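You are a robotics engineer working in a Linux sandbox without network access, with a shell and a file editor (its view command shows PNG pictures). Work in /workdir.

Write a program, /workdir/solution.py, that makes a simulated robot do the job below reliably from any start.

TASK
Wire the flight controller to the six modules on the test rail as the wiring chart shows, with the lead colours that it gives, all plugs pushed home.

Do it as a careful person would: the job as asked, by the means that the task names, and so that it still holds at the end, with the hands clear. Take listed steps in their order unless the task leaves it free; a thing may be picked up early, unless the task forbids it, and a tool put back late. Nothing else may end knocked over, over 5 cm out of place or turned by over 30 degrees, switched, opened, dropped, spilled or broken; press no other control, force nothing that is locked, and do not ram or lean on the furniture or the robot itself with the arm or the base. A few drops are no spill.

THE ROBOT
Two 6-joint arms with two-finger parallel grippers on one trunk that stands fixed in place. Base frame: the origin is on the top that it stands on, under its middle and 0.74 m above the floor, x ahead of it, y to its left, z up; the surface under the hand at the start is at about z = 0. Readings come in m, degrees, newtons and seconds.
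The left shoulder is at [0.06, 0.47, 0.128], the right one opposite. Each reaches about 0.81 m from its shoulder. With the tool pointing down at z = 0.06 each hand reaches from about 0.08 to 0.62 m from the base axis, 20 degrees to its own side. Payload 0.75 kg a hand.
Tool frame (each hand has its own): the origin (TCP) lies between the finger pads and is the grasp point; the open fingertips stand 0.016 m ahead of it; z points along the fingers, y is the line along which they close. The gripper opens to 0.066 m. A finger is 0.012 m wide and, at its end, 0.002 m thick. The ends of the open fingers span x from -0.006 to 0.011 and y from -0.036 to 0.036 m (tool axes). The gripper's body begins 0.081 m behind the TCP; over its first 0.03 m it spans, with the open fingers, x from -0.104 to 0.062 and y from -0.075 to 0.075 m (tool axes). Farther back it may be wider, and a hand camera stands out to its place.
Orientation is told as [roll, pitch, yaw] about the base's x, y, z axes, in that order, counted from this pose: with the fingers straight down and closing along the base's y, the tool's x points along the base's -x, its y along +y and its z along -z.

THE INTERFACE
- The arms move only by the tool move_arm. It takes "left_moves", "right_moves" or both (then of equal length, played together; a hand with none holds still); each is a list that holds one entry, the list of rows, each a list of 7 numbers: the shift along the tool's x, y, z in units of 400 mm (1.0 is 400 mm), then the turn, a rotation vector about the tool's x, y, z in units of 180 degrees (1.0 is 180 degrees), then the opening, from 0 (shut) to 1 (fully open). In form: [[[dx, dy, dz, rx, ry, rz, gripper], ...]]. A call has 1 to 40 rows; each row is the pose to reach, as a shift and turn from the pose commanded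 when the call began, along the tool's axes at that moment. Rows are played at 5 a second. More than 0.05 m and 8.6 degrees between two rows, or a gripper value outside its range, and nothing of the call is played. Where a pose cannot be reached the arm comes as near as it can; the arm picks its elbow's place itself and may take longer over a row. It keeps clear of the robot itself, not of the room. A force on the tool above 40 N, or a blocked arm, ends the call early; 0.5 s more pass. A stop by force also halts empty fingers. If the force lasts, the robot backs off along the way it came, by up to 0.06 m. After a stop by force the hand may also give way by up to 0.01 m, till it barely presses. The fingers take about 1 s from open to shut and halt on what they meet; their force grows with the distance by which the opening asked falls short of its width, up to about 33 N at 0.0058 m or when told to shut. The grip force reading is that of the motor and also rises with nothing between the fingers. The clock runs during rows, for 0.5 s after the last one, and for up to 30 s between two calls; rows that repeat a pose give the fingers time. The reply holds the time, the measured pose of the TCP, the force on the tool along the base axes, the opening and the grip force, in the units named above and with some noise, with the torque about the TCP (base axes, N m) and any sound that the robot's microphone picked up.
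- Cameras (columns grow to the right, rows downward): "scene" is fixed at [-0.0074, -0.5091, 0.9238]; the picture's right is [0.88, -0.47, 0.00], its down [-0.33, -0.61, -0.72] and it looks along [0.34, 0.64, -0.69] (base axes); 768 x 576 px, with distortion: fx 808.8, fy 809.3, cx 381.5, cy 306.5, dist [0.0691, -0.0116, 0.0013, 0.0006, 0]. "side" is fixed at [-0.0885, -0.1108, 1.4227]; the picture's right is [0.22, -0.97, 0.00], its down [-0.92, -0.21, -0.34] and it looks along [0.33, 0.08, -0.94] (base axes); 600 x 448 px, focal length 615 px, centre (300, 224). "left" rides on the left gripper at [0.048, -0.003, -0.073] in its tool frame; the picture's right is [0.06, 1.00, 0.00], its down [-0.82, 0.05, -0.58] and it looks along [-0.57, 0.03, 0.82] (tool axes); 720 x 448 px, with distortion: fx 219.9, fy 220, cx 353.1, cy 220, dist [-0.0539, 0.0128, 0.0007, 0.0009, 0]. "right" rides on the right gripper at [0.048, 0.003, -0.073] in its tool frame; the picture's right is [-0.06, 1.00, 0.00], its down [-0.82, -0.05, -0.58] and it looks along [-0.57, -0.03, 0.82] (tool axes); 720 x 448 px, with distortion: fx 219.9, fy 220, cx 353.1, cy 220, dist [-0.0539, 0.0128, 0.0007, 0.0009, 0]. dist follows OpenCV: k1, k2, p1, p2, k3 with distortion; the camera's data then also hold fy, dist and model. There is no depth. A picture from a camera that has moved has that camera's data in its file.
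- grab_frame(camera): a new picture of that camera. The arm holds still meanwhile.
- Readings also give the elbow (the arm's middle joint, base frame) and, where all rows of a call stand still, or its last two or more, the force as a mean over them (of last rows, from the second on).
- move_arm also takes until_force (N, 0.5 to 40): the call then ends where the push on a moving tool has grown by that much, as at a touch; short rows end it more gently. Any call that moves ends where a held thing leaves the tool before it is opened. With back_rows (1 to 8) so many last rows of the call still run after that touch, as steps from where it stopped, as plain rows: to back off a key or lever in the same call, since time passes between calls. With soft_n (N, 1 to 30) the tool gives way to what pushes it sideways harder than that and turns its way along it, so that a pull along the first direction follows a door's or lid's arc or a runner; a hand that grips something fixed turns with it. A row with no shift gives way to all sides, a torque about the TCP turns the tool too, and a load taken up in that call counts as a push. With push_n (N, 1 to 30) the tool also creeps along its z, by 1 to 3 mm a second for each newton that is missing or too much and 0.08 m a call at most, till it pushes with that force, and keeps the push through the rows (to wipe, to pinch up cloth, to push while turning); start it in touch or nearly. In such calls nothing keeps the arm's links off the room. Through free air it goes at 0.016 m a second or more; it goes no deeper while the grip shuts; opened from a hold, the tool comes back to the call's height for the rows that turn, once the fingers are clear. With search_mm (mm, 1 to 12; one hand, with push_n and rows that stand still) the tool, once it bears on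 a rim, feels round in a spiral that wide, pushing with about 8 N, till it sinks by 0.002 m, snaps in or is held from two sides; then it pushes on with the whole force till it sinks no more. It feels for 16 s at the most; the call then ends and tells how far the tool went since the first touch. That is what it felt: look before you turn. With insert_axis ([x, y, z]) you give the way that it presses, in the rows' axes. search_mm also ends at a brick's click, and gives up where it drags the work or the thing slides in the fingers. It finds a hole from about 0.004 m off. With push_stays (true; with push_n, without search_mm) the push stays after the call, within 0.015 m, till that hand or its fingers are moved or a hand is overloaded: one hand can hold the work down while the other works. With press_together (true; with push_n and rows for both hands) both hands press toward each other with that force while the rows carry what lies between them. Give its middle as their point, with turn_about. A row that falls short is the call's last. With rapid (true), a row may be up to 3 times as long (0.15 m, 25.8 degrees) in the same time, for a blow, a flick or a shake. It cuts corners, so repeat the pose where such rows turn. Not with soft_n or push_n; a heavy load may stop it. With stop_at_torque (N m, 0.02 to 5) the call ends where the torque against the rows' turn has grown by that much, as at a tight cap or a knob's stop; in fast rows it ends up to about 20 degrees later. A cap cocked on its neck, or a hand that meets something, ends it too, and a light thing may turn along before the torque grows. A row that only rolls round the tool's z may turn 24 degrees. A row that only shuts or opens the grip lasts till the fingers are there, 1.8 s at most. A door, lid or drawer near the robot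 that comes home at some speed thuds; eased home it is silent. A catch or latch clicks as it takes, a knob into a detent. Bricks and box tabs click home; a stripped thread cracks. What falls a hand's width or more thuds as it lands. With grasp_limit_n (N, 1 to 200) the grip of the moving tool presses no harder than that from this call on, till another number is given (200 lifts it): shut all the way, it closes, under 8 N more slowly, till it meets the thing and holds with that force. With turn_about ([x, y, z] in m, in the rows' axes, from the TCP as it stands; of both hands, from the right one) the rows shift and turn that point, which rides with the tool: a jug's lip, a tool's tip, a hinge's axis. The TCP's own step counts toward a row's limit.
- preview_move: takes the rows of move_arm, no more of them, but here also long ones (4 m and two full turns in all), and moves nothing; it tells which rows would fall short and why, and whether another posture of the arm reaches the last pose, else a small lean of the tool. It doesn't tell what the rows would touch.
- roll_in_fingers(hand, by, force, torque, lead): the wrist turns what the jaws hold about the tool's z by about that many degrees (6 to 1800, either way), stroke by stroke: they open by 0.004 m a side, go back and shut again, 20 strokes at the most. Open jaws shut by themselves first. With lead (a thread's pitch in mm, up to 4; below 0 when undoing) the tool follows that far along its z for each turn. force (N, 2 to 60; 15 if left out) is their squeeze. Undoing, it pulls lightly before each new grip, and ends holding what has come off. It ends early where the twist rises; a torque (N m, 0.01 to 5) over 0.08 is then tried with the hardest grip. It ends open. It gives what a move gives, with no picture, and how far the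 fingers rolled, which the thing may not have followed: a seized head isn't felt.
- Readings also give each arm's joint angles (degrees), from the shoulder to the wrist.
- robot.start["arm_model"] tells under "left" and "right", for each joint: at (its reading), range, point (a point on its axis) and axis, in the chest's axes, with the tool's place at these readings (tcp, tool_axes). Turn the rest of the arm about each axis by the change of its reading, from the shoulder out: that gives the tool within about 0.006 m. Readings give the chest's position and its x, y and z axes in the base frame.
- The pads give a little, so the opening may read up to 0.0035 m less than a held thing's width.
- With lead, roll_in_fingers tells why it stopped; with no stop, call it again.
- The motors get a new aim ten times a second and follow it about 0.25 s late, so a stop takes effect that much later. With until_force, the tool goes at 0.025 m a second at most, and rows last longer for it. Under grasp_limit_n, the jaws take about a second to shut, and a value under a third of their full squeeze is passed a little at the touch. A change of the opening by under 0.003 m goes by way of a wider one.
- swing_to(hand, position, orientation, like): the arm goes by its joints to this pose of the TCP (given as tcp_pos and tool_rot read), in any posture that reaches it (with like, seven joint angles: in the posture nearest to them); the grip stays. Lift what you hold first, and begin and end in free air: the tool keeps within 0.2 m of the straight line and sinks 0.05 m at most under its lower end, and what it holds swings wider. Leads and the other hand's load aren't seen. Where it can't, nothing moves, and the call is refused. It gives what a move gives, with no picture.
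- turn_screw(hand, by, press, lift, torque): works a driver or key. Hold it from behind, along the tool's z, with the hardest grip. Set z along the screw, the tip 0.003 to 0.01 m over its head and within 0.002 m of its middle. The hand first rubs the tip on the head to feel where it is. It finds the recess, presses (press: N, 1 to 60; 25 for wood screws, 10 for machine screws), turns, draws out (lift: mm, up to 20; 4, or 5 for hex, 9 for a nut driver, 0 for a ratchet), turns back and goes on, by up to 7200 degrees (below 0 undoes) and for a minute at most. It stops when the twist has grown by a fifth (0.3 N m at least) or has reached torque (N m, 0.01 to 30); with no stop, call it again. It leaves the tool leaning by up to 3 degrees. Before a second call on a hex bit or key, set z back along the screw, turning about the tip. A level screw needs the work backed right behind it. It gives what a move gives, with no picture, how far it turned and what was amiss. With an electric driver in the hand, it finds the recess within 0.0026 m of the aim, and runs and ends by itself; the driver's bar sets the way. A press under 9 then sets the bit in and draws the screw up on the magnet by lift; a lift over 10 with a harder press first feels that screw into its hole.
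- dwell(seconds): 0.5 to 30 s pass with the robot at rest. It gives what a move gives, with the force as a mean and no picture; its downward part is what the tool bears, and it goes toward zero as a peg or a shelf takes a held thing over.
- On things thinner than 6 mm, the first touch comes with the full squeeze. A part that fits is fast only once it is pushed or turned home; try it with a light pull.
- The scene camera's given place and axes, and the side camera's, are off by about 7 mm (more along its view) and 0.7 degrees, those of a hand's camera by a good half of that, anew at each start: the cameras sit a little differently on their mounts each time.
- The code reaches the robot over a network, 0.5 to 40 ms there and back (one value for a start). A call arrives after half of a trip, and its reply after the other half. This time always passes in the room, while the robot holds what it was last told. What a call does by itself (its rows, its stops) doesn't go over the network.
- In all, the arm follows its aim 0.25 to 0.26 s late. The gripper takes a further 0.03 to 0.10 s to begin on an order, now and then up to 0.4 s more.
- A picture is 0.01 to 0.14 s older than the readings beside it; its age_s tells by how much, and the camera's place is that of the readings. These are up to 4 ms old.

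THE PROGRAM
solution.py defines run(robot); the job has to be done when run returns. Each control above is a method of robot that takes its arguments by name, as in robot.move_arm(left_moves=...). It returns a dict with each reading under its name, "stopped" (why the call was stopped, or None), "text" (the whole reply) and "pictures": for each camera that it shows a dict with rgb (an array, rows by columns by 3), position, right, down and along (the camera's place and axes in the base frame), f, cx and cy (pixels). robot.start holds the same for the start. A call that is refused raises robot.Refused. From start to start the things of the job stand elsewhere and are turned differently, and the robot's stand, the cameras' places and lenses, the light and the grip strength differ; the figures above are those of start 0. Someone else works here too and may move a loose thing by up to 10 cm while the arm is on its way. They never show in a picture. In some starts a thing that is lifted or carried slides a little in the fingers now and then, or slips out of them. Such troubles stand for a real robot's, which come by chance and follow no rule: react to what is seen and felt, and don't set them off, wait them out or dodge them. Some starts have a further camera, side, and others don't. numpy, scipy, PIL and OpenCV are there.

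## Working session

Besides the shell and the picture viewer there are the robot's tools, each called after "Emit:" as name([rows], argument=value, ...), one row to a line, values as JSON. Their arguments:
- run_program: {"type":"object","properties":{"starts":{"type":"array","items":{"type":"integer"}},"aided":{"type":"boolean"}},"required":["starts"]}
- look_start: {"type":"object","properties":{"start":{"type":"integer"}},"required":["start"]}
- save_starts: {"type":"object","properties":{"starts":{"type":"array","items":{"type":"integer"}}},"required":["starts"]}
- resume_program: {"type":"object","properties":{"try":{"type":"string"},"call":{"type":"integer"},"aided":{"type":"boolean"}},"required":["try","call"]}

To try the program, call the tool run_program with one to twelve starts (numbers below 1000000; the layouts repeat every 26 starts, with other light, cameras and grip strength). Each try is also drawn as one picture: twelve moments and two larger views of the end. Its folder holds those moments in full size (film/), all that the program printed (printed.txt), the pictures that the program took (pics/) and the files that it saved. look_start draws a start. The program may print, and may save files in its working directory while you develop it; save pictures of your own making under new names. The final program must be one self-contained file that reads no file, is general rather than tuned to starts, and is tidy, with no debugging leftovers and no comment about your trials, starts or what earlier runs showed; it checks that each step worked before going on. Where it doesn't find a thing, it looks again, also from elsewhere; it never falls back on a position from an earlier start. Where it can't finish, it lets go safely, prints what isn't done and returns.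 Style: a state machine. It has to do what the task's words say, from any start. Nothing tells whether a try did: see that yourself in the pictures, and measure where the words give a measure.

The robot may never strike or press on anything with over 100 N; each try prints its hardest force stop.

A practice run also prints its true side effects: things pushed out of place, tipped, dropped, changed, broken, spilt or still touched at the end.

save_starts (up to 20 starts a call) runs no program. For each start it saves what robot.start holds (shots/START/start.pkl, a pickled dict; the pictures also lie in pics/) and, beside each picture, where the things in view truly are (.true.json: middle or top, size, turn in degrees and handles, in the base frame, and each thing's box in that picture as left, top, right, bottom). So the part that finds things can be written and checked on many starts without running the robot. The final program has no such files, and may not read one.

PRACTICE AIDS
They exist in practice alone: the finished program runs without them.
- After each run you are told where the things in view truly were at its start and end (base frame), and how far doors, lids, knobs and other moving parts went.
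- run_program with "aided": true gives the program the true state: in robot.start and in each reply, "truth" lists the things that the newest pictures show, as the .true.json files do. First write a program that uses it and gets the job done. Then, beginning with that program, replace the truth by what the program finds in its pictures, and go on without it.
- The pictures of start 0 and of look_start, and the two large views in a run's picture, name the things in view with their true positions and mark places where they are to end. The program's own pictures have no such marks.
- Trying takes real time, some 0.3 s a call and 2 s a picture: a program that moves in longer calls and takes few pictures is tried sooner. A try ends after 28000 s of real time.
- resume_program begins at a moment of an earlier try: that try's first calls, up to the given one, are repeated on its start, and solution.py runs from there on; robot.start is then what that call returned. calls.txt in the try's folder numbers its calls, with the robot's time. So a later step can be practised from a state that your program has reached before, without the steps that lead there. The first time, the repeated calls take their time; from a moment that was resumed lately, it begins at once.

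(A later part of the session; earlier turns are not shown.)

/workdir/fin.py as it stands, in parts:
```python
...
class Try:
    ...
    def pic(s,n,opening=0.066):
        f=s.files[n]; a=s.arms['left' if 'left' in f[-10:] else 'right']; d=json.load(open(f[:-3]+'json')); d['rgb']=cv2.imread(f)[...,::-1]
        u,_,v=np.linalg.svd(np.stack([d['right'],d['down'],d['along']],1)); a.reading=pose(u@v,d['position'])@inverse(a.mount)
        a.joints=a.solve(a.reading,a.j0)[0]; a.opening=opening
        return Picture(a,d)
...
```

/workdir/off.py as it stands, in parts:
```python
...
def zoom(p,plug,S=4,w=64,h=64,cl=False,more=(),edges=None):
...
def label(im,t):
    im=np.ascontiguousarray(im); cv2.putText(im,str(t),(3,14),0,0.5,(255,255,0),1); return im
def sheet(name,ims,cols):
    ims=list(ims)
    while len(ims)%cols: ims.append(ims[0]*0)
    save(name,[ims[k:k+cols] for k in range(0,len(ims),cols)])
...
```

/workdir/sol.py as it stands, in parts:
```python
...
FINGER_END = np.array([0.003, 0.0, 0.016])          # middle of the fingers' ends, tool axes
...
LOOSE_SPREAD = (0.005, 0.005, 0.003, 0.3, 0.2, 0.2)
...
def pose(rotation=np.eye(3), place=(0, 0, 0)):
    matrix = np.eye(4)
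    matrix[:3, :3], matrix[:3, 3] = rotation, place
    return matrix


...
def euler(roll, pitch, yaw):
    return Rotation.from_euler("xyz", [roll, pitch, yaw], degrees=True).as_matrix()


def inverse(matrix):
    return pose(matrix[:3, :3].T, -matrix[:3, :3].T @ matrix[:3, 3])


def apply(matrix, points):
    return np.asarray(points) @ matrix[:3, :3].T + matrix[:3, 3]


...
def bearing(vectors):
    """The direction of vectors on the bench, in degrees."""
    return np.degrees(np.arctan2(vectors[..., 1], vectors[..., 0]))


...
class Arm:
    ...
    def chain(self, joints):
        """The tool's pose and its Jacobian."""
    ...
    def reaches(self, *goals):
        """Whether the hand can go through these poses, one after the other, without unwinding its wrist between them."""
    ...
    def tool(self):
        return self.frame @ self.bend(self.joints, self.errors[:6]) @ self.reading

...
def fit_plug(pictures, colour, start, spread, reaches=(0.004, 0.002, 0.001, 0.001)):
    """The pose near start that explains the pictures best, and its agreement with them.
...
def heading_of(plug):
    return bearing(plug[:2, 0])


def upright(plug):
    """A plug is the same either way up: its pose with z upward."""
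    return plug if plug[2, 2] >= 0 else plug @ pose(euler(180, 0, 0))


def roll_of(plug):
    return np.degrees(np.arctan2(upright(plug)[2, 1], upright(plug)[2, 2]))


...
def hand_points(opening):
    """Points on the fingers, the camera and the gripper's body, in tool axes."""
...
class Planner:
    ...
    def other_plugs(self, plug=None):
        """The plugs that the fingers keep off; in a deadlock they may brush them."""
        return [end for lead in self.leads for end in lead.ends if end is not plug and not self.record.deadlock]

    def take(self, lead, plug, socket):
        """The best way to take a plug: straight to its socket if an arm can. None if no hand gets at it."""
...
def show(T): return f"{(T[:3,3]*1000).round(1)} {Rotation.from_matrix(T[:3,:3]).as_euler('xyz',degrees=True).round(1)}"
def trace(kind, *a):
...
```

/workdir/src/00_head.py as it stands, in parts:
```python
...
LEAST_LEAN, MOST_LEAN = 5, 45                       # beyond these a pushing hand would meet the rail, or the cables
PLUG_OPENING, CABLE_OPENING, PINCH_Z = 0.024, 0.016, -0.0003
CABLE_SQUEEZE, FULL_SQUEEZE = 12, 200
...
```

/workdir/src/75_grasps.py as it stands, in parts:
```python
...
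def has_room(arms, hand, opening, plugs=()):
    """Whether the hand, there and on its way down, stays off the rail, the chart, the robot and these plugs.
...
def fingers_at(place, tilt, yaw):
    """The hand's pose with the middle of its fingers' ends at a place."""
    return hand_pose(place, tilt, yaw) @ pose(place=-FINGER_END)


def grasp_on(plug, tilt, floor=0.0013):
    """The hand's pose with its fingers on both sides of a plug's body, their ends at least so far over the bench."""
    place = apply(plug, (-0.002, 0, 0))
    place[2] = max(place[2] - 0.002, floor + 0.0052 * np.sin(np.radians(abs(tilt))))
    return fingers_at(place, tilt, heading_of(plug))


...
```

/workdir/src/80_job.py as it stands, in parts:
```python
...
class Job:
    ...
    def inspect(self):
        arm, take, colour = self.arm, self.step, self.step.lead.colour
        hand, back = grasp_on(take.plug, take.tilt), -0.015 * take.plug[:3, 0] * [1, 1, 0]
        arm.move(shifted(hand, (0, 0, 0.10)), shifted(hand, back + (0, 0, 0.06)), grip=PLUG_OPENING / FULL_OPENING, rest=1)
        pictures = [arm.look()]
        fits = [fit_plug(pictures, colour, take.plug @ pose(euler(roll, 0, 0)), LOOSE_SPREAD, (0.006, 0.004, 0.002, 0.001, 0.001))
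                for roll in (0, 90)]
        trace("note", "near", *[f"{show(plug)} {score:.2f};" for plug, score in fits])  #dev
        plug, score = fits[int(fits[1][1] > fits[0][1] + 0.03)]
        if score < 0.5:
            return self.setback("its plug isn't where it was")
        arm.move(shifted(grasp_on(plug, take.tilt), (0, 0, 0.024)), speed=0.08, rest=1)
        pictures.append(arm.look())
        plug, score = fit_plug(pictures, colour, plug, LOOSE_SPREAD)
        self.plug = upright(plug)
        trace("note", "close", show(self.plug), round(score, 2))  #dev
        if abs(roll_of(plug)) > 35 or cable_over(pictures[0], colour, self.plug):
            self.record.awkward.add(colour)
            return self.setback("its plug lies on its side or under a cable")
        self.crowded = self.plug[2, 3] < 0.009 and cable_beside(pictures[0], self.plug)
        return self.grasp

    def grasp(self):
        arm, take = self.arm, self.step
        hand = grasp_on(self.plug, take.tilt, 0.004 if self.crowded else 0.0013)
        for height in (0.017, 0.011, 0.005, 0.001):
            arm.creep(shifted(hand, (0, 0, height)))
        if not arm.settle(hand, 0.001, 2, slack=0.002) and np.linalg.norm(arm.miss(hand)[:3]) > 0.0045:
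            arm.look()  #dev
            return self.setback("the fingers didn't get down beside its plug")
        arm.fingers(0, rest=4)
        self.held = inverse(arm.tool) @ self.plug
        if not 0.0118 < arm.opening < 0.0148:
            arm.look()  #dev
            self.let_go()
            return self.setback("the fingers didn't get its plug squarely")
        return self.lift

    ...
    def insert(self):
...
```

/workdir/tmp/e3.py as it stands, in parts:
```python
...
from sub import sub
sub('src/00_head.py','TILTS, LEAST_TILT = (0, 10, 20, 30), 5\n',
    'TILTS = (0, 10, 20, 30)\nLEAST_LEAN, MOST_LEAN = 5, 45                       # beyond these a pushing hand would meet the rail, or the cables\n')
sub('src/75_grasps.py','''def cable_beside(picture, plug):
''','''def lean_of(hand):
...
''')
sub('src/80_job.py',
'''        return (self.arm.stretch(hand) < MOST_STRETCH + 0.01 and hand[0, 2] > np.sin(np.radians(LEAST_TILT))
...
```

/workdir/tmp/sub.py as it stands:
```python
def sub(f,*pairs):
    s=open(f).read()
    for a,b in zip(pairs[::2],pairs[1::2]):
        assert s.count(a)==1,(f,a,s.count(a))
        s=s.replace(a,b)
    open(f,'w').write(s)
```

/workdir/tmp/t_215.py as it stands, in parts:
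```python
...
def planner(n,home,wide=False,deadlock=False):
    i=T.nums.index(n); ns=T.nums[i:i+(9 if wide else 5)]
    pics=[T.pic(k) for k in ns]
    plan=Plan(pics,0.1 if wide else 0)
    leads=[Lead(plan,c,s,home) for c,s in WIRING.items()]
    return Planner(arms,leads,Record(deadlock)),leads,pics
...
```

```bash
cd /workdir && cat src/77_planner.py; cat src/20_picture.py | sed -n 1,83p
```

```text
# --------------------------------------------------------------------------- what to do next

# A plug is taken to a socket, or with direct false to a better place; a cable is lifted by a pinch and laid down anew.
Take = namedtuple("Take", "lead arm plug socket tilt direct")
Pinch = namedtuple("Pinch", "cost place tilt yaw heading hang tips")
Hoist = namedtuple("Hoist", "lead arm pinch place heading")


def map_cells(points):
    return np.clip(np.round((MAP_CORNER - points[..., :2]) / MAP_STEP), 0, np.subtract(MAP_SHAPE, 1)).astype(np.int32)


def gaps_from(points, filled=False):
    """A map of the bench that tells the distance from some points, or from their hull (below 0 within it)."""
    free, cells = np.ones(MAP_SHAPE, np.uint8), map_cells(points)
    if filled:
        cv2.fillConvexPoly(free, cv2.convexHull(cells[:, ::-1].copy()), 0)
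    free[tuple(cells.T)] = 0
    return MAP_STEP * (cv2.distanceTransform(free, cv2.DIST_L2, 5) - filled * cv2.distanceTransform(1 - free, cv2.DIST_L2, 5))


def least_gap(gaps, points):
    return gaps[tuple(map_cells(points).T)].min()


def apart(points, place):
    return np.linalg.norm(points - place[:2], axis=-1)


class Places:
    """The ways to lay something on the bench, each with its tip at a point and turned to a heading."""

    def __init__(self, outline, headings):
        x, y, heading = (axis.ravel() for axis in np.meshgrid(np.arange(-0.30, -0.03, 0.0125), np.arange(-0.30, 0.31, 0.0125), headings))
        tip = np.c_[x, y]
        points = tip[:, None] + outline[:, :1] * towards(heading)[:, None] + outline[:, 1:] * towards(heading + 90)[:, None]
        fits = on_bench(points + (0.012, 0)).all(1) & on_bench(points).all(1)
        self.tip, self.heading, self.points = tip[fits], heading[fits], points[fits]
        self.ahead, self.left = towards(self.heading), towards(self.heading + 90)
        self.cells = map_cells(self.points) @ np.array([MAP_SHAPE[1], 1], np.int32)

    def at(self, back, left=0.0):
        return self.tip - back * self.ahead + left * self.left

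    def crowding(self, gaps, margin):
        """0 where it keeps that margin, 1 where it touches, more where it overlaps."""
        near = ramp(gaps, margin, 0.002).astype(np.float32).ravel()[self.cells]
        return near.max(1) + 2 * near.mean(1)


LEAD_PLACES = Places(np.array([(x, y) for x in np.linspace(0, -0.165, 12) for y in (-0.036, 0, 0.036)]
                              + [(-0.18, -0.022), (-0.19, 0), (-0.18, 0.022)]), range(-60, 61, 15))
PLUG_PLACES = Places(np.array([(x, y) for x in (-0.005, -0.017, -0.029) for y in (-0.012, 0, 0.012)] + [(-0.04, 0)]), range(-105, 106, 15))


def swing_of(lead, pinch, heading):
    """How far the hand turns to lay a pinched cable down toward a heading. A whole lead may go down either way round."""
    swing = heading - pinch.heading
    return swing - np.copysign(180, swing) * (np.abs(swing) > 120) * (len(lead.open) == 2)


def hoist_path(hoist):
    """The hand's poses to peel a pinched cable off the bench, to carry it, and to lay it down."""
    arm, pinch, place = hoist.arm, hoist.pinch, hoist.place
    swing, ahead, top = swing_of(hoist.lead, pinch, hoist.heading), towards(hoist.heading) * pinch.hang, pinch.hang + 0.03

    def hand(point, height, share):
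        return arm.leaned(fingers_at((*point, height), 0, pinch.yaw + share * swing))

    over = pinch.place + 0.75 * (pinch.tips - pinch.place)
    over[0] = min(over[0], -0.04)
    over += (arm.shoulder[:2] - over) * (1 - np.clip(apart(over, arm.shoulder), FOOT_RANGE, HAND_RANGE) / apart(over, arm.shoulder))
    return ([hand(pinch.place + along * (over - pinch.place), up * top, 0) for along, up in ((0.2, 0.27), (0.63, 0.6), (1, 1))],
            [hand((over + place + 0.9 * ahead) / 2, top, 0.5), hand(place + 0.9 * ahead, top, 1)],
            [hand(place + along * ahead, up * pinch.hang + 0.005, 1) for along, up in ((0.85, 0.9), (0.53, 0.68), (0.18, 0.32), (0, 0))])


class Planner:
    """Picks the next step. A lead is wired only once the room that it sweeps is free of the other loose ones."""

    def __init__(self, arms, leads, record):
        self.arms, self.record, self.all_leads = arms, record, leads
        self.leads = [lead for lead in leads if len(lead.points)]
        self.loose = [lead for lead in self.leads if len(lead.open) == 2]
        self.wired = [lead for lead in self.leads if len(lead.open) < 2]
        self.gaps = {lead: gaps_from(lead.points) for lead in self.leads}
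        self.crowding = {lead: LEAD_PLACES.crowding(self.gaps[lead], 0.02 if lead in self.loose else 0.035) for lead in self.leads}
        self.loops = {lead: LEAD_PLACES.crowding(gaps_from(lead.loop(), True), 0.025) for lead in self.leads if lead.open}
        self.pinch, self.unreadiness = functools.cache(self.pinch), functools.cache(self.unreadiness)
        self.hoist_to, self.hardship = functools.cache(self.hoist_to), functools.cache(self.hardship)

    def near_robot(self, hands):
        return sum(ramp(apart(hands, place), radius + 0.125, radius + 0.1) for place, radius in posts(self.arms))

    def remoteness(self, socket, hands):
        """0 where a hand that gets to this socket has an easy reach, 1 where none reaches."""
        arms = [arm for arm in self.arms if arm.stretch(grasp_on(seated(socket), TILTS[-1])) < MOST_STRETCH]
        return ramp(np.min([apart(hands, arm.shoulder) for arm in arms or self.arms], 0), HAND_RANGE - 0.055, HAND_RANGE - 0.015)

    # -- single plugs

    def other_plugs(self, plug=None):
        """The plugs that the fingers keep off; in a deadlock they may brush them."""
        return [end for lead in self.leads for end in lead.ends if end is not plug and not self.record.deadlock]

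    def take(self, lead, plug, socket):
        """The best way to take a plug: straight to its socket if an arm can. None if no hand gets at it."""
        ways = []
        for arm, tilt in itertools.product(self.arms, TILTS):
            hand = grasp_on(plug, tilt)
            pushing = seated(socket) @ inverse(plug) @ hand
            stretch, lean = arm.stretch(pushing), lean_of(pushing)
            direct = stretch < MOST_STRETCH and LEAST_LEAN < lean < MOST_LEAN
            cost = (abs(lean - 20) / 40 + 0.3 * (arm is not self.arms[0]) + 10 * max(arm.stretch(hand) - EASY_STRETCH, 0)
                    + (30 * max(stretch - EASY_STRETCH, 0) if direct else 5) + self.record.misfits[socket, arm.name, tilt])
            ways.append((cost, hand, Take(lead, arm, plug, socket, tilt, direct)))
        for _, hand, take in sorted(ways, key=lambda way: way[0]):
            if take.arm.reaches(hand) and has_room(self.arms, hand, PLUG_OPENING, self.other_plugs(plug)):
                return take
        return None

    def takes(self, lead):
        """How to take each of a lead's loose plugs, in the best order. None if the lead has to be laid down anew."""
        if len(lead.plugs) < len(lead.open) or lead.colour in self.record.awkward:
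            return None
        plugs = lead.plugs[::-1] if len(lead.open) == 2 and lead.winding() < 0 else lead.plugs
        takes = [self.take(lead, plug, socket) for plug, socket in zip(plugs, lead.open)]
        if None in takes:
            return None
        if len(takes) == 2:
            outward = [side * (SOCKET_Y[take.socket] - take.plug[1, 3]) for side, take in zip((1, -1), takes)]
            costs = [abs(way) + 10 * max(-0.02 - way, 0) + 0.3 * (not take.direct) for way, take in zip(outward, takes)]
            takes = takes[::-1] if costs[1] < costs[0] else takes
        return takes

    def plug_costs(self, lead, plug, socket, arm):
        """What speaks against each place for a plug of this lead, to be laid there by this arm."""
        places, twins = PLUG_PLACES, [end for end in lead.ends if end is not plug]
        cost = 2 * sum(places.crowding(self.gaps[other], 0.018) for other in self.leads if other is not lead)
        cost += 2 * apart(places.tip, seated(socket)[:, 3]) + np.abs(places.heading) / 150
        for twin in twins[:1]:
            half = lead.course[:CABLE_STEPS // 3] if twin is lead.ends[0] else lead.course[-CABLE_STEPS // 3:]
            slack = places.at(2 * TIP) - boot_of(twin)[:2]
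            needed = np.linalg.norm(slack, axis=1) + 0.0004 * np.abs(wrapped(bearing(slack) - places.heading)) + 0.045
            cost += places.crowding(gaps_from(np.r_[half, plug_points(twin)]), 0.02) + 10 * ramp(needed, CABLE_LENGTH - 0.02, CABLE_LENGTH)
        hands = places.at(TIP + 0.06)
        return (cost + 5 * self.remoteness(socket, hands) + 10 * ramp(apart(hands, arm.shoulder), HAND_RANGE - 0.045, HAND_RANGE)
                + 10 * self.near_robot(places.at(TIP)))

    def plug_places(self, take):
        """The poses in which to lay down a plug that doesn't go straight to its socket, the best first."""
        order = np.argsort(self.plug_costs(take.lead, take.plug, take.socket, take.arm))[:40]
        return [pose(euler(0, 0, PLUG_PLACES.heading[k]), (*PLUG_PLACES.at(TIP)[k], BODY_HALF[2])) for k in order]

    # -- whole leads

    def pinch(self, lead, arm):
        """Where this arm can pinch a cable, clear of the others: a loose lead at its middle, else near its loose end."""
        whole, way = len(lead.open) == 2, 1 if lead.plugs else -1
        course, showing, steps = lead.course[::way], lead.showing[::way], np.arange(len(lead.course))
        if len(course) < 8:
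            return None
        best = 6 if not whole else CABLE_STEPS // 2 if len(lead.ends) == 1 and way == 1 else len(course) // 2
        around = np.concatenate([np.zeros((0, 2)), *map(plug_points, lead.ends)] + [other.points for other in self.leads if other is not lead])
        gaps = np.minimum(distances(course, around), (cdist(course, course) + (np.abs(steps[:, None] - steps) < 7)).min(1))
        costs = (np.abs(steps - best) / 8 + 4 * ramp(gaps, 0.018, 0.007) + 2 * ramp(showing, 0.25, 0.05)
                 + 3 * (cdist(course, self.record.missed) < 0.015).sum(1) + 4 * self.near_robot(course))
        usable = (gaps > 0.005) & (showing > 0.05) & (apart(course, arm.shoulder) < HAND_RANGE + 0.07) & (steps > 2) & (steps < len(course) - (3 if whole else 16))
        for k in np.argsort(costs)[usable[np.argsort(costs)]][:20]:
            heading = bearing(course[k - 2] - course[k + 2])
            tips = (course[0] + course[-1]) / 2 if whole else course[0]
            hang = min(CABLE_STEP * (CABLE_STEPS // 2 + abs(k - best)) + 0.022 if whole else CABLE_STEP * k + 2 * TIP, 0.23)
            waist = bearing(course[k] - arm.shoulder[:2])
            wrist = wrapped(2 * (heading - waist)) / 2
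            for tilt, yaw in itertools.product((0, 14, -14, 25, -25), (waist + wrist, waist + wrist - np.copysign(180, wrist))):
                hand = fingers_at((*course[k], PINCH_Z), tilt, yaw)
                if abs(yaw - waist) < 125 and abs(yaw) < 150 and has_room(self.arms, hand, CABLE_OPENING, self.other_plugs()) and arm.reaches(hand):
                    if whole:
                        heading += 90 * np.sign(wrapped(bearing(tips - course[k]) - heading))
                    cost = costs[k] / 4 + abs(tilt) / 60 + 0.2 * (arm is not self.arms[0])
                    return Pinch(cost, course[k], tilt, yaw, wrapped(heading), hang, tips)
        return None

    def hardship(self, lead, arm, places):
        """What speaks against each place: the hand's way to it, and that the lead was laid there in vain."""
        pinch = self.pinch(lead, arm)
        hands = places.at(pinch.hang)
        wrist = pinch.yaw + swing_of(lead, pinch, places.heading) - bearing(hands - arm.shoulder[:2])
        barred = (self.near_robot(hands) + ramp(np.abs(wrist), 155, 170) + ramp(-hands[:, 0] - BENCH_DEPTH, 0.005, 0.025)
                  + ramp(apart(places.at(0.1 * pinch.hang), arm.shoulder), HAND_RANGE, HAND_RANGE + 0.015))
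        in_vain = sum(ramp(apart(hands, place), 0.05, 0.02) for place in self.record.laid.get(lead.colour, []))
        return pinch.cost + 20 * barred + 2 * in_vain

    def hoist_to(self, lead, arm, places, k):
        """The step that lifts a lead to one of the places; None if the arm doesn't reach all the way."""
        pinch = self.pinch(lead, arm)
        hoist = Hoist(lead, arm, pinch, places.at(pinch.hang)[k], places.heading[k])
        peel, carry, lay = hoist_path(hoist)
        return hoist if arm.reaches(peel[-1], *carry, lay[-1]) else None

    def best_hoist(self, lead, places, costs):
        """The cheapest place to which a lead can be lifted, by costs for each arm: (cost, its number, the step), or None."""
        ways = []
        for arm in self.arms:
            if self.pinch(lead, arm):
                total = costs(arm) + self.hardship(lead, arm, places)
                ways += [(total[k], k, arm) for k in np.argsort(total)[:40]]
        for cost, k, arm in sorted(ways, key=lambda way: way[0]):
            if self.hoist_to(lead, arm, places, k):
                return cost, k, self.hoist_to(lead, arm, places, k)
        return None

    def new_place(self, lead, costs):
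        costs = costs + 4 * sum(self.crowding[other] for other in self.wired) + 2 * self.near_robot(LEAD_PLACES.at(TIP))
        return self.best_hoist(lead, LEAD_PLACES, lambda arm: costs)

    def unreadiness(self, lead):
        """For each place of a lead, the steps that it would still need before it could be wired from there."""
        places, (left, right) = LEAD_PLACES, SOCKET_Y[lead.sockets]
        steps = np.maximum(ramp(places.tip[:, 1], left, left + 0.03), ramp(places.tip[:, 1], right, right - 0.03))
        steps = np.maximum(steps, ramp(places.tip[:, 0], -0.23, -0.26))
        for socket, side in zip(lead.sockets, (0.03, -0.03)):
            steps = np.maximum(steps, 0.8 * self.remoteness(socket, places.at(TIP + 0.06, side)))
        return steps + np.abs(places.heading) / 200 + apart(places.tip, np.array([0, (left + right) / 2]))

    def lies_ready(self, lead):
        left, right = SOCKET_Y[lead.sockets]
        return (right - 0.04 < np.mean([plug[1, 3] for plug in lead.plugs]) < left + 0.04 and abs(lead.winding()) == 1
                and all(abs(heading_of(plug)) < 85 and plug[0, 3] > -0.31 for plug in lead.plugs)
                and (lead.colour in self.record.laid or all(least_gap(self.gaps[other], lead.points) > 0.004 for other in self.wired)))

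    def clear_room(self, lead, points):
        """The cost of lifting the other loose leads out of the room that this one sweeps from these points, and the steps."""
        room = gaps_from(np.concatenate([lead.loop(), points]), True)
        in_room, crowding = LEAD_PLACES.crowding(room, 0.025), {other: self.crowding[other] for other in self.loose}
        blocking = [other for other in self.loose if other is not lead and self.record.hoists[other.colour] < MOST_HOISTS
                    and least_gap(room, other.points) < 0.004]
        total, steps = 0.0, []
        while blocking:
            ways = [self.new_place(other, 4 * in_room + 3 * sum(crowding[each] for each in crowding if each is not other)
                                   + 0.7 * self.unreadiness(other) + 0.15 * sum(self.loops[each] for each in self.loops if each is not other))
                    for other in blocking]
            if not any(ways):
                return total + 6 * len(blocking), steps
            cost, k, step = min(filter(None, ways), key=lambda way: way[0])
            total, crowding[step.lead] = total + 1 + cost, LEAD_PLACES.crowding(gaps_from(LEAD_PLACES.points[k]), 0.02)
            steps.append(step), blocking.remove(step.lead)
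        return total, steps

    def options(self, lead):
        """Ways to get a loose lead wired, as (cost, first step): from where it lies, or from a place before its sockets."""
        options, tired = [], self.record.hoists[lead.colour] >= MOST_HOISTS
        takes = self.takes(lead)
        if takes:
            cost, steps = self.clear_room(lead, lead.points)
            options.append((cost + sum(not take.direct for take in takes) + 30 * (not self.lies_ready(lead)), (steps + takes)[0]))
        if not (options and (tired or options[0][0] < 1.5)):
            way = self.new_place(lead, 3 * self.unreadiness(lead) + sum(self.crowding[other] for other in self.loose if other is not lead))
            if way:
                cost, steps = self.clear_room(lead, LEAD_PLACES.points[way[1]])
                under = [step for step in steps if least_gap(self.gaps[step.lead], LEAD_PLACES.points[way[1]]) < 0.012]
                options.append((1 + 0.3 * way[0] + cost + self.record.hoists[lead.colour], steps[0] if under else way[2]))
        return options

    def second_end(self, lead):
        """The next step for a lead with one plug home."""
        takes = self.takes(lead)
        if takes:
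            return takes[0]
        plug = lead.plugs[0] if lead.plugs else None
        near_rail = 3 * ramp(PLUG_PLACES.tip[:, 0], -0.10, -0.06)       # a hanging plug lands less exactly than a held one
        way = self.best_hoist(lead, PLUG_PLACES, lambda arm: self.plug_costs(lead, plug, lead.open[0], arm) + near_rail)
        return way and way[2]

    def last_resort(self, leads):
        """Where a hand gets at one plug of a lead alone, that one goes first and draws the rest out into the open."""
        takes = (self.take(lead, plug, socket) for lead in leads
                 for plug, socket in zip(sorted(lead.plugs, key=lambda plug: -plug[1, 3]), lead.open))
        return next(((take.lead.colour, take) for take in takes if take), None)

    def next_step(self, colours, current):
        """The next step for one of the leads of these colours, the current one if possible: (its colour, the step), or None."""
        for lead in self.wired:
            step = lead.open and lead.colour in colours and self.second_end(lead)
            if step:
                return lead.colour, step
        leads = [lead for lead in self.loose if lead.colour in colours]
        for group in ([lead for lead in leads if lead.colour == current], leads):
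            options = [(cost - 15 * lead.loop()[:, 0].min(), lead.colour, step) for lead in group for cost, step in self.options(lead)]
            trace("note", "options", *[f"{colour} {cost:.1f} {type(step).__name__} {step.lead.colour};" for cost, colour, step in options])  #dev
            if options:
                return min(options, key=lambda option: option[0])[1:]
        return self.last_resort(leads) if self.record.deadlock else None


class Record:
    """What the work so far has taught."""

    def __init__(self, deadlock=False):
        self.hoists, self.setbacks, self.misfits, self.deadlock = Counter(), Counter(), Counter(), deadlock
        self.awkward, self.missed = set(), np.zeros((0, 2))
        self.laid, self.put_down = {}, set()        # since a plug last went in: where leads were laid, whose plugs were put down


# --------------------------------------------------------------------------- pictures

class Picture:
    """A hand camera's picture. Its pose follows the arm's calibration and is told in the arm's frame."""

    def __init__(self, arm, data):
        self.arm, self.rgb = arm, np.ascontiguousarray(data["rgb"])
        self.focal = np.array([data["f"], data.get("fy", data["f"])])
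        self.centre = np.array([data["cx"], data["cy"]]) - 0.5
        self.dist = np.array(data.get("dist", np.zeros(5)), float)
        u, _, v = np.linalg.svd(np.stack([data["right"], data["down"], data["along"]], 1))
        self.read_pose = pose(u @ v, data["position"])
        self.read_tool, self.joints, self.opening = arm.reading, arm.joints, arm.opening
        self.features, self.layers, self.shadow = None, None, 0.0
        self.refresh()
        trace("picture", self)  #dev

    def pose_with(self, errors):
        return self.arm.bend(self.joints, errors[:6]) @ self.read_pose @ pose(turn(errors[6:9]), errors[9:12])

    def refresh(self):
        self.pose = self.arm.frame @ self.pose_with(self.arm.errors)
        self.tool = self.arm.frame @ self.arm.bend(self.joints, self.arm.errors[:6]) @ self.read_tool
        self.clear = self.clear_of_fingers(0.0)
        self.clear_inside = self.clear_of_fingers(0.0012)

    def pixels(self, seen):
        """Pixels of points that are given in the camera's own axes."""
        depth = np.maximum(seen[..., 2], 1e-4)
        x, y = np.clip(seen[..., 0] / depth, -4, 4), np.clip(seen[..., 1] / depth, -4, 4)
        k1, k2, p1, p2, k3 = self.dist
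        r2 = x * x + y * y
        gain = 1 + r2 * (k1 + r2 * (k2 + r2 * k3))
        return self.centre + self.focal * np.stack([x * gain + 2 * p1 * x * y + p2 * (r2 + 2 * x * x),
                                                    y * gain + p1 * (r2 + 2 * y * y) + 2 * p2 * x * y], -1)

    def project(self, points):
        return self.pixels(apply(inverse(self.pose), points))

    def rays(self, pixels):
        """Unit directions through pixels, in the camera's own axes."""
        lens = np.array([[self.focal[0], 0, self.centre[0]], [0, self.focal[1], self.centre[1]], [0, 0, 1]])
        flat = cv2.undistortPointsIter(np.asarray(pixels, float).reshape(-1, 1, 2), lens, self.dist,
                                       None, None, (3, 30, 1e-9))[:, 0]
        rays = np.c_[flat, np.ones(len(flat))]
        return rays / np.linalg.norm(rays, axis=1)[:, None]

    def shows(self, point):
        """Whether a point lies within the picture."""
        seen = apply(inverse(self.pose), point)
        pixel = self.pixels(seen)
        return bool(seen[2] > 0.02 and (pixel > 0).all() and (pixel < self.rgb.shape[1::-1]).all())

    def clear_of_fingers(self, pad):
        """1 where the gripper doesn't hide the room; with a pad, also what lies between its fingers."""
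        height, width = self.rgb.shape[:2]
        clear = np.ones((height, width), np.float32)
        for side in (1, -1):
            corners = (FINGER_OUTLINE + [0, self.opening / 2 + pad, 0]) * [1, side, 1]
            outline = np.concatenate([np.linspace(a, b, 8) for a, b in zip(corners, corners[1:])])
            line = self.project(apply(self.tool, outline))
            edge = width if side > 0 else -1
            line = np.r_[[[line[0, 0], height]], line, [[edge, line[-1, 1]], [edge, height]]]
            cv2.fillPoly(clear, [np.round(line * 8).astype(np.int32)], 0, shift=3)
        return clear

    def sample(self, layer, points):
        """A layer of the picture, read where a grid of points falls; 0 outside it."""
        return read_at(layer, self.project(points))


def read_at(layer, pixels):
    """A layer's values at a list or a grid of pixels; 0 outside it."""
    pixels = np.asarray(pixels, np.float32)
    return cv2.remap(layer, pixels[..., 0], pixels[..., 1], cv2.INTER_LINEAR).reshape(pixels.shape[:-1] + layer.shape[2:])


def grid(origin, across, down, columns, rows):
    """Points of a plane, one for each pixel of a flat view of it."""
    return (np.asarray(origin) + np.arange(columns)[None, :, None] * np.asarray(across)
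            + np.arange(rows)[:, None, None] * np.asarray(down))
```

```bash
cd /workdir && grep -c "no longer home\|Not wired" runs/03[2-8]*/printed.txt | grep -v ":0"; cat > tmp/t_260c.py <<'E'
from fin import *
T=Try(38,260)
ims=[]
for a,b in ((736,738),(761,763),(785,787),(831,833),(856,858),(880,882),(931,933),(956,958),(979,981),(1031,1033),(1188,1190),(1212,1214),(1235,1237),(1283,1285)):
    p,q=T.pic(a,0.024),T.pic(b,0.024)
    end=apply(q.tool,FINGER_END); hd=bearing(np.cross(q.tool[:3,1],(0,0,1))[:2])
    st=pose(euler(0,0,hd),(*end[:2],0.005))
    fits=[fit_plug([p],'red',st@pose(euler(r,0,0)),LOOSE_SPREAD,(0.006,0.004,0.002,0.001,0.001)) for r in (0,90)]
    plug,score=fits[int(fits[1][1]>fits[0][1]+0.03)]
    plug2,s2=fit_plug([p,q],'red',plug,LOOSE_SPREAD)
    print(a,[round(roll_of(f[0])) for f in fits],[round(f[1],2) for f in fits],show(upright(plug2)),round(roll_of(plug2)),round(s2,2))
    ims.append(label(zoom(q,plug2,4,72,72),b))
sheet('a',ims,5)
E
./py tmp/t_260c.py; grep -h "close \[" runs/0[23]*/log.txt | sed 's/.*\] \[//' | awk '{r=$1; if(r<0)r=-r; b=int(r/5)*5; h[b]++} END{for(k in h) print k,h[k]}' | sort -n
```

```text
runs/032_start215/printed.txt:1
runs/033_start215/printed.txt:8
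runs/034_start215/printed.txt:1
736 [-25, 46] [0.95, 0.86] [-153.7 -222.     7.6] [-25.8   0.4 -51.8] -26 0.95
761 [-24, 53] [0.95, 0.87] [-152.7 -222.     6.9] [-24.9   0.2 -51.6] -25 0.95
785 [-23, 48] [0.94, 0.86] [-153.  -221.     7.3] [-24.1   0.6 -51.2] -24 0.94
831 [-24, 50] [0.94, 0.87] [-129.4 -176.2    7.5] [-24.6   0.9  -9.9] -25 0.94
856 [-26, 52] [0.95, 0.87] [-128.8 -174.3    7.2] [-26.8   1.7  -9.6] -27 0.94
880 [-27, 51] [0.94, 0.86] [-129.3 -171.6    7.5] [-28.7   2.1  -8.6] -29 0.93
931 [-24, 51] [0.94, 0.82] [-184.1 -147.3    7.4] [-25.3   3.   -0.9] -25 0.94
956 [-30, 53] [0.95, 0.82] [-183.5 -145.8    8.4] [-30.5   4.    0.8] -31 0.94
979 [-30, 90] [0.95, 0.58] [-182.8 -145.     7.9] [-30.7   4.    1.6] -31 0.94
1031 [-22, 55] [0.93, 0.86] [-176.3 -197.4    7. ] [-23.2   4.1 -10.6] -23 0.93
1188 [-26, -57] [0.93, 0.9] [-175.6 -195.3    7.6] [-26.8   4.4  -8.7] -27 0.94
1212 [-27, 55] [0.93, 0.84] [-174.8 -192.3    8.3] [-28.8   5.5  -6.4] -29 0.94
1235 [-25, 55] [0.94, 0.89] [-173.3 -190.3    6.8] [-26.4   5.   -4.2] -26 0.94
1283 [-15, 59] [0.93, 0.9] [-112.8 -175.4    6.8] [-16.4   7.3 -13. ] -16 0.94
0 688
10 3
20 1
25 1
45 1
55 2
80 1
```

View /workdir/tmp/a.png

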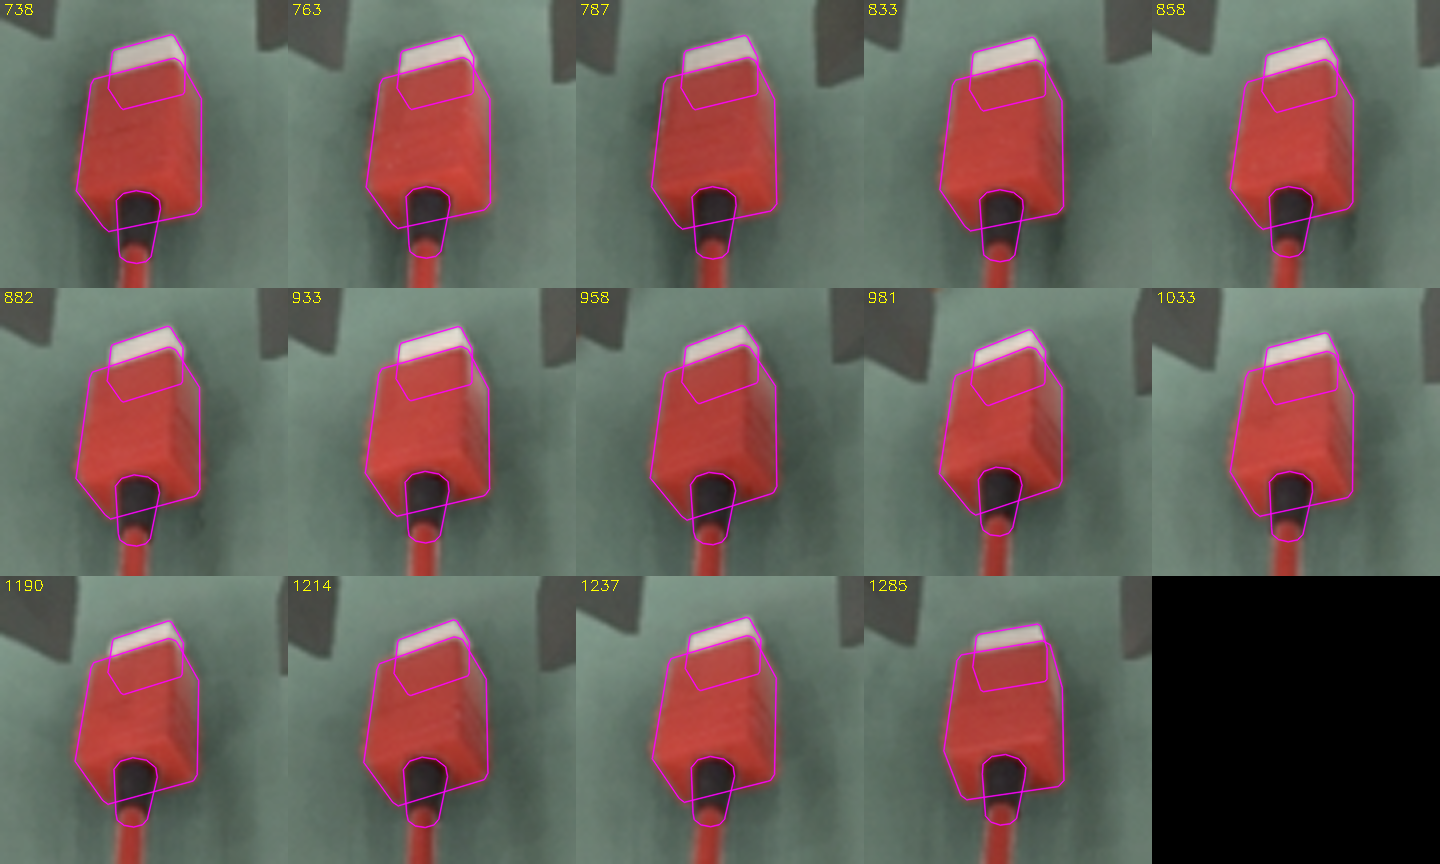

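```bash
cd /workdir && grep -n -B12 "SETBACK.*squarely" runs/023_start104/log.txt | cut -c1-200 | grep -v "lead" | tail -24; cat tmp/sub.py build.py; cat > tmp/ed.py <<'E'
import sys; sys.path.insert(0,'/workdir/tmp')
from sub import sub
sub('75_grasps.py','''def grasp_on(plug, tilt, floor=0.0013):
    """The hand's pose with its fingers on both sides of a plug's body, their ends at least so far over the bench."""
    place = apply(plug, (-0.002, 0, 0))
    place[2] = max(place[2] - 0.002, floor + 0.0052 * np.sin(np.radians(abs(tilt))))
    return fingers_at(place, tilt, heading_of(plug))
''','''def grasp_on(plug, tilt, floor=0.0013, bank=0.0):
    """The hand's pose with its fingers on both sides of a plug's body, their ends at least so far over the bench."""
    place = apply(plug, (-0.002, 0, 0))
    place[2] = max(place[2] - 0.002, floor + 0.0052 * np.sin(np.radians(abs(tilt))) + 0.009 * np.sin(np.radians(abs(bank))))
    return pose(euler(bank, 0, heading_of(plug)), place) @ fingers_at((0, 0, 0), tilt, 0)


def bank_for(plug):
    """How far the hand leans sideways for a plug that stands on its edge; the fingers turn it square by the rest."""
    roll = roll_of(plug)
    return np.sign(roll) * np.clip(abs(roll) - EASY_ROLL, 0, MOST_BANK)
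''')
sub('00_head.py','''PLUG_OPENING, CABLE_OPENING''','''EASY_ROLL, MOST_ROLL, MOST_BANK = 8, 40, 25
PLUG_OPENING, CABLE_OPENING''')
sub('80_job.py','abs(roll_of(plug)) > 35','abs(roll_of(plug)) > MOST_ROLL')
sub('80_job.py','''        arm, take = self.arm, self.step
        hand = grasp_on(self.plug, take.tilt, 0.004 if self.crowded else 0.0013)
''','''        arm, take, floor = self.arm, self.step, 0.004 if self.crowded else 0.0013
        hand = grasp_on(self.plug, take.tilt, floor, bank_for(self.plug))
        if not (arm.reaches(hand) and has_room(self.arms, hand, PLUG_OPENING, self.planner.other_plugs(take.plug))):
            hand = grasp_on(self.plug, take.tilt, floor)
''')
E
```

```text
1359-== grasp call 826 t 2256
1360-827 mv l n3 [-150.9 -173.5   35.8] [ -0.1 -19.6  15. ] e[ 1.3 -2.6  6. ] F[-0.7  1.3  1.5] op24.4 sq0.0  
1361-828 mv l n2 [-149.2 -173.2   30.7] [ -0.2 -20.1  15. ] e[ 0.3 -2.4  5.5] F[0.6 0.9 2.6] op24.4 sq0.1  
1362-829 mv l n2 [-149.6 -172.6   24.3] [ -0.1 -20.   15.1] e[ 0.4 -2.5  5.6] F[-0.2 -0.1  1.8] op24.4 sq0.0  
1363-830 mv l n1 [-149.5 -172.1   20. ] [  0.2 -20.1  14.8] e[ 0.3 -3.   5.9] F[-1.3  0.2  3.1] op24.4 sq0.0  
1364-831 mv l n5 [-149.4 -172.5   19.4] [  0.2 -20.1  14.5] e[ 0.2 -2.6  6.5] F[ 0.8 -0.1  3.1] op15.2 sq33.4 {'grasp_limit_n': 200} 
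1365-832 pic left
1366-833 mv l n4 [-149.6 -172.3   19. ] [  0.2 -20.1  14.5] e[ 0.4 -2.8  6.9] F[-0.1  0.7  1. ] op21.9 sq0.1 {'grasp_limit_n': 200} 
1367-834 mv l n4 [-159.5 -172.3   29.8] [  1.7 -19.8  14. ] e[ 0.4 -7.6 25.4] F[ 0.4 -0.3 -3.5] op21.9 sq0.2  
1368:# SETBACK red the fingers didn't get its plug squarely
--
1775-# over 0.0
1776-== grasp call 1084 t 2928
1777-1085 mv r n2 [-154.7  -49.6   36.7] [ -0.1 -29.6  60.8] e[-0.2  1.2 21.4] F[ 3.2  8.6 -0.4] op24.0 sq0.0  
1778-1086 mv r n4 [-154.5  -50.8   30.2] [ -0.2 -29.4  60.3] e[-1.   1.6  9.9] F[ 0.3 -1.2  2.1] op24.0 sq0.0  
1779-1087 mv r n1 [-156.3  -49.7   25.2] [  0.1 -29.4  60.4] e[ 1.   1.7 10.5] F[ 0.  -3.2  1.2] op24.0 sq0.1  
1780-1088 mv r n2 [-151.6  -49.2   22.8] [  0.4 -30.   60. ] e[ 2.8 -0.5  9.7] F[-0.3 -1.   1.1] op24.0 sq0.1  
1781-1089 mv r n3 [-154.6  -48.9   21.8] [  0.2 -29.7  60.2] e[-1.4  3.3 22. ] F[ 0.7  0.3 -0.7] op24.1 sq0.2  
1782-1090 mv r n1 [-154.9  -49.2   21.3] [  0.1 -29.7  60.5] e[-1.6  1.8 19.3] F[ 1.   4.1 -0.9] op24.1 sq0.3  
1783-1091 mv r n5 [-153.3  -50.8   21.2] [ -0.3 -29.5  60.5] e[-3.1  3.4 19.4] F[-0.3 -0.1 -0.5] op16.0 sq33.5 {'grasp_limit_n': 200} 
1784-1092 pic right
1785-1093 mv r n4 [-154.5  -50.    20.6] [  0.  -29.6  60.6] e[-2.   2.6 20. ] F[2.6 7.9 0.6] op21.9 sq0.3 {'grasp_limit_n': 200} 
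1786-1094 mv r n3 [-160.   -62.5   29.9] [ -0.3 -28.4  60.7] e[-1.2  1.  28. ] F[ 3.5 11.  -1.6] op21.5 sq0.4  
1787:# SETBACK red the fingers didn't get its plug squarely
def sub(f,*pairs):
    s=open(f).read()
    for a,b in zip(pairs[::2],pairs[1::2]):
        assert s.count(a)==1,(f,a,s.count(a))
        s=s.replace(a,b)
    open(f,'w').write(s)
"""build.py [final | lib | extra files...]"""
import sys, glob, re
args=sys.argv[1:]
src=''.join(open(f).read() for f in sorted(glob.glob('/workdir/src/*.py')))
open('/workdir/sol.py','w').write(src+open('/workdir/dev.py').read())
if args==['final']:
    open('/workdir/solution.py','w').write(''.join(l for l in src.splitlines(True) if not l.rstrip().endswith('#dev')))
elif args!=['lib']:
    open('/workdir/solution.py','w').write(src+open('/workdir/dev.py').read()+''.join('\n\n'+open(f).read() for f in args))
```

```bash
cd /workdir/src && python3 ../tmp/ed.py && cd .. && cat > tmp/x_bank.py <<'E'
_BANKS = itertools.chain([25, -25], itertools.cycle([14, -14]))
_true_bank = bank_for
def bank_for(plug):
    b = _true_bank(plug) or next(_BANKS)
    trace("note", "BANK", round(b), round(roll_of(plug)))
    return b
MOST_STEPS = 16
E
python3 build.py tmp/x_bank.py && cat > tmp/t_bank.py <<'E'
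from off import *
for roll in (0,-5,-16,-26,31,40):
  for tilt in (0,30):
    plug=pose(euler(roll,0,-51),(-0.15,-0.2,0.007*np.sin(np.radians(abs(roll)))+0.005*np.cos(np.radians(roll))-0.0003))
    b=bank_for(plug); h=grasp_on(plug,tilt,0.0013,b)
    rel=inverse(plug)@h
    print(roll,tilt,round(b),'rel roll',np.degrees(np.arcsin(rel[2,1])).round(1),'end in plug',(apply(rel,FINGER_END)*1000).round(1),'lowest finger/body',(apply(h,hand_points(0.024))[:144,2].min()*1000).round(1),(apply(h,hand_points(0.024))[144:,2].min()*1000).round(1))
E
./py tmp/t_bank.py
```

```text
0 0 0 rel roll 0.0 end in plug [-2.  0. -2.] lowest finger/body 2.7 68.7
0 30 0 rel roll 0.0 end in plug [-2.  -0.  -0.8] lowest finger/body 1.1 40.4
-5 0 0 rel roll 5.0 end in plug [-2.   0.2 -2. ] lowest finger/body 3.3 69.3
-5 30 0 rel roll 5.0 end in plug [-2.   0.1 -1.4] lowest finger/body 1.1 40.4
-16 0 -8 rel roll 8.0 end in plug [-2.   0.6 -1.9] lowest finger/body 2.5 59.4
-16 30 -8 rel roll 8.0 end in plug [-2.   0.4 -1.2] lowest finger/body 0.5 38.6
-26 0 -18 rel roll 8.0 end in plug [-2.   0.9 -1.8] lowest finger/body 0.9 44.9
-26 30 -18 rel roll 8.0 end in plug [-2.   0.3 -0.5] lowest finger/body -0.3 29.8
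31 0 23 rel roll -8.0 end in plug [-2.  -1.  -1.7] lowest finger/body 0.1 37.0
31 30 23 rel roll -8.0 end in plug [-2.  -0.1 -0.1] lowest finger/body -0.6 22.9
40 0 25 rel roll -15.0 end in plug [-2.  -1.3 -1.5] lowest finger/body 0.1 34.1
40 30 25 rel roll -15.0 end in plug [-2.  -0.2 -0.2] lowest finger/body -0.7 20.1
```

```bash
cd /workdir && sed -i '/MOST_STEPS/d' tmp/x_bank.py && python3 build.py tmp/x_bank.py && tail -8 solution.py
```

```text
_BANKS = itertools.chain([25, -25], itertools.cycle([14, -14]))
_true_bank = bank_for
def bank_for(plug):
    b = _true_bank(plug) or next(_BANKS)
    trace("note", "BANK", round(b), round(roll_of(plug)))
    return b
```

Emit:
run_program(starts=[260,243])

```text
start 260: the program ran to its end; ended at 1077 s after 853 calls; force stops 0; side effects: none; picture: runs/039_start260/film.png
truly, at the start (base frame, m): blue signal lead middle [0.308, 0.17, 0.005]; blue signal plug middle [0.389, 0.229, 0.005], turned -71.0 degrees; blue signal plug middle [0.399, 0.214, 0.005], turned -52.0 degrees; yellow signal lead middle [0.479, -0.048, 0.023]; yellow signal plug middle [0.564, -0.054, 0.005], turned -130.0 degrees; yellow signal plug middle [0.562, -0.094, 0.006], turned -132.0 degrees; green signal lead middle [0.342, 0.481, 0.002]; green signal plug middle [0.439, 0.444, 0.005], turned -123.0 degrees; green signal plug middle [0.415, 0.407, 0.005], turned -123.0 degrees; white signal lead middle [0.222, 0.163, 0.003]; white signal plug middle [0.31, 0.024, 0.005], turned -155.0 degrees; white signal plug middle [0.07, 0.225, 0.005], turned 67.0 degrees; orange signal lead middle [0.337, 0.281, 0.002]; orange signal plug middle [0.431, 0.303, 0.005], turned -76.0 degrees; orange signal plug middle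 [0.442, 0.26, 0.005], turned -76.0 degrees; red signal lead middle [0.337, 0.14, 0.003]
truly, at the end (base frame, m): blue signal lead middle [0.399, 0.294, 0.013]; blue signal plug middle [0.462, 0.437, 0.022], turned -90.0 degrees; blue signal plug middle [0.462, 0.149, 0.022], turned -92.0 degrees; yellow signal lead middle [0.379, 0.29, 0.025]; yellow signal plug middle [0.462, 0.382, 0.022], turned -90.0 degrees; yellow signal plug middle [0.462, 0.235, 0.022], turned -90.0 degrees; green signal lead middle [0.367, 0.251, 0.011]; green signal plug middle [0.462, 0.327, 0.022], turned -90.0 degrees; green signal plug middle [0.462, 0.177, 0.022], turned -90.0 degrees; white signal lead middle [0.375, 0.161, 0.01]; white signal plug middle [0.462, 0.057, 0.022], turned 90.0 degrees; white signal plug middle [0.462, 0.264, 0.022], turned 90.0 degrees; orange signal lead middle [0.367, 0.076, 0.009]; orange signal plug middle [0.462, 0.119, 0.022], turned -90.0 degrees; orange signal plug middle [0.462, 0.002, 0.022], turned -91.0 degrees; red signal lead middle [0.387, 0.078, 0.015]
red lead: its plug didn't go in
All six leads are wired.

start 243: the program ran to its end; ended at 1062 s after 895 calls; force stops 0; side effects: none; picture: runs/039_start243/film.png
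truly, at the start (base frame, m): blue signal lead middle [0.333, 0.233, 0.002]; blue signal plug middle [0.432, 0.266, 0.005], turned -84.0 degrees; blue signal plug middle [0.436, 0.222, 0.005], turned -84.0 degrees; yellow signal lead middle [0.355, -0.085, 0.002]; yellow signal plug middle [0.431, -0.014, 0.005], turned -59.0 degrees; yellow signal plug middle [0.454, -0.052, 0.005], turned -59.0 degrees; green signal lead middle [0.263, 0.368, 0.002]; green signal plug middle [0.343, 0.434, 0.005], turned -63.0 degrees; green signal plug middle [0.363, 0.395, 0.005], turned -63.0 degrees; white signal lead middle [0.343, 0.082, 0.002]; white signal plug middle [0.446, 0.081, 0.005], turned -103.0 degrees; white signal plug middle [0.436, 0.039, 0.005], turned -103.0 degrees; orange signal lead middle [0.334, 0.416, 0.006]; orange signal plug middle [0.433, 0.399, 0.005], turned -109.0 degrees; orange signal plug middle [0.419, 0.357, 0.005], turned -109.0 degrees; red signal lead middle [0.297, 0.144, 0.002]
truly, at the end (base frame, m): blue signal lead middle [0.4, 0.292, 0.014]; blue signal plug middle [0.462, 0.437, 0.022], turned -90.0 degrees; blue signal plug middle [0.462, 0.148, 0.022], turned -90.0 degrees; yellow signal lead middle [0.367, 0.309, 0.012]; yellow signal plug middle [0.462, 0.382, 0.022], turned -90.0 degrees; yellow signal plug middle [0.462, 0.235, 0.023], turned -90.0 degrees; green signal lead middle [0.367, 0.251, 0.009]; green signal plug middle [0.462, 0.327, 0.022], turned -90.0 degrees; green signal plug middle [0.462, 0.177, 0.022], turned -90.0 degrees; white signal lead middle [0.377, 0.16, 0.008]; white signal plug middle [0.462, 0.264, 0.022], turned -90.0 degrees; white signal plug middle [0.462, 0.057, 0.022], turned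 -90.0 degrees; orange signal lead middle [0.364, 0.064, 0.013]; orange signal plug middle [0.462, 0.119, 0.022], turned -89.0 degrees; orange signal plug middle [0.462, 0.002, 0.022], turned -90.0 degrees; red signal lead middle [0.389, 0.077, 0.01]
white lead: its plug didn't go in
orange lead: the fingers didn't get its cable alone
All six leads are wired.
```

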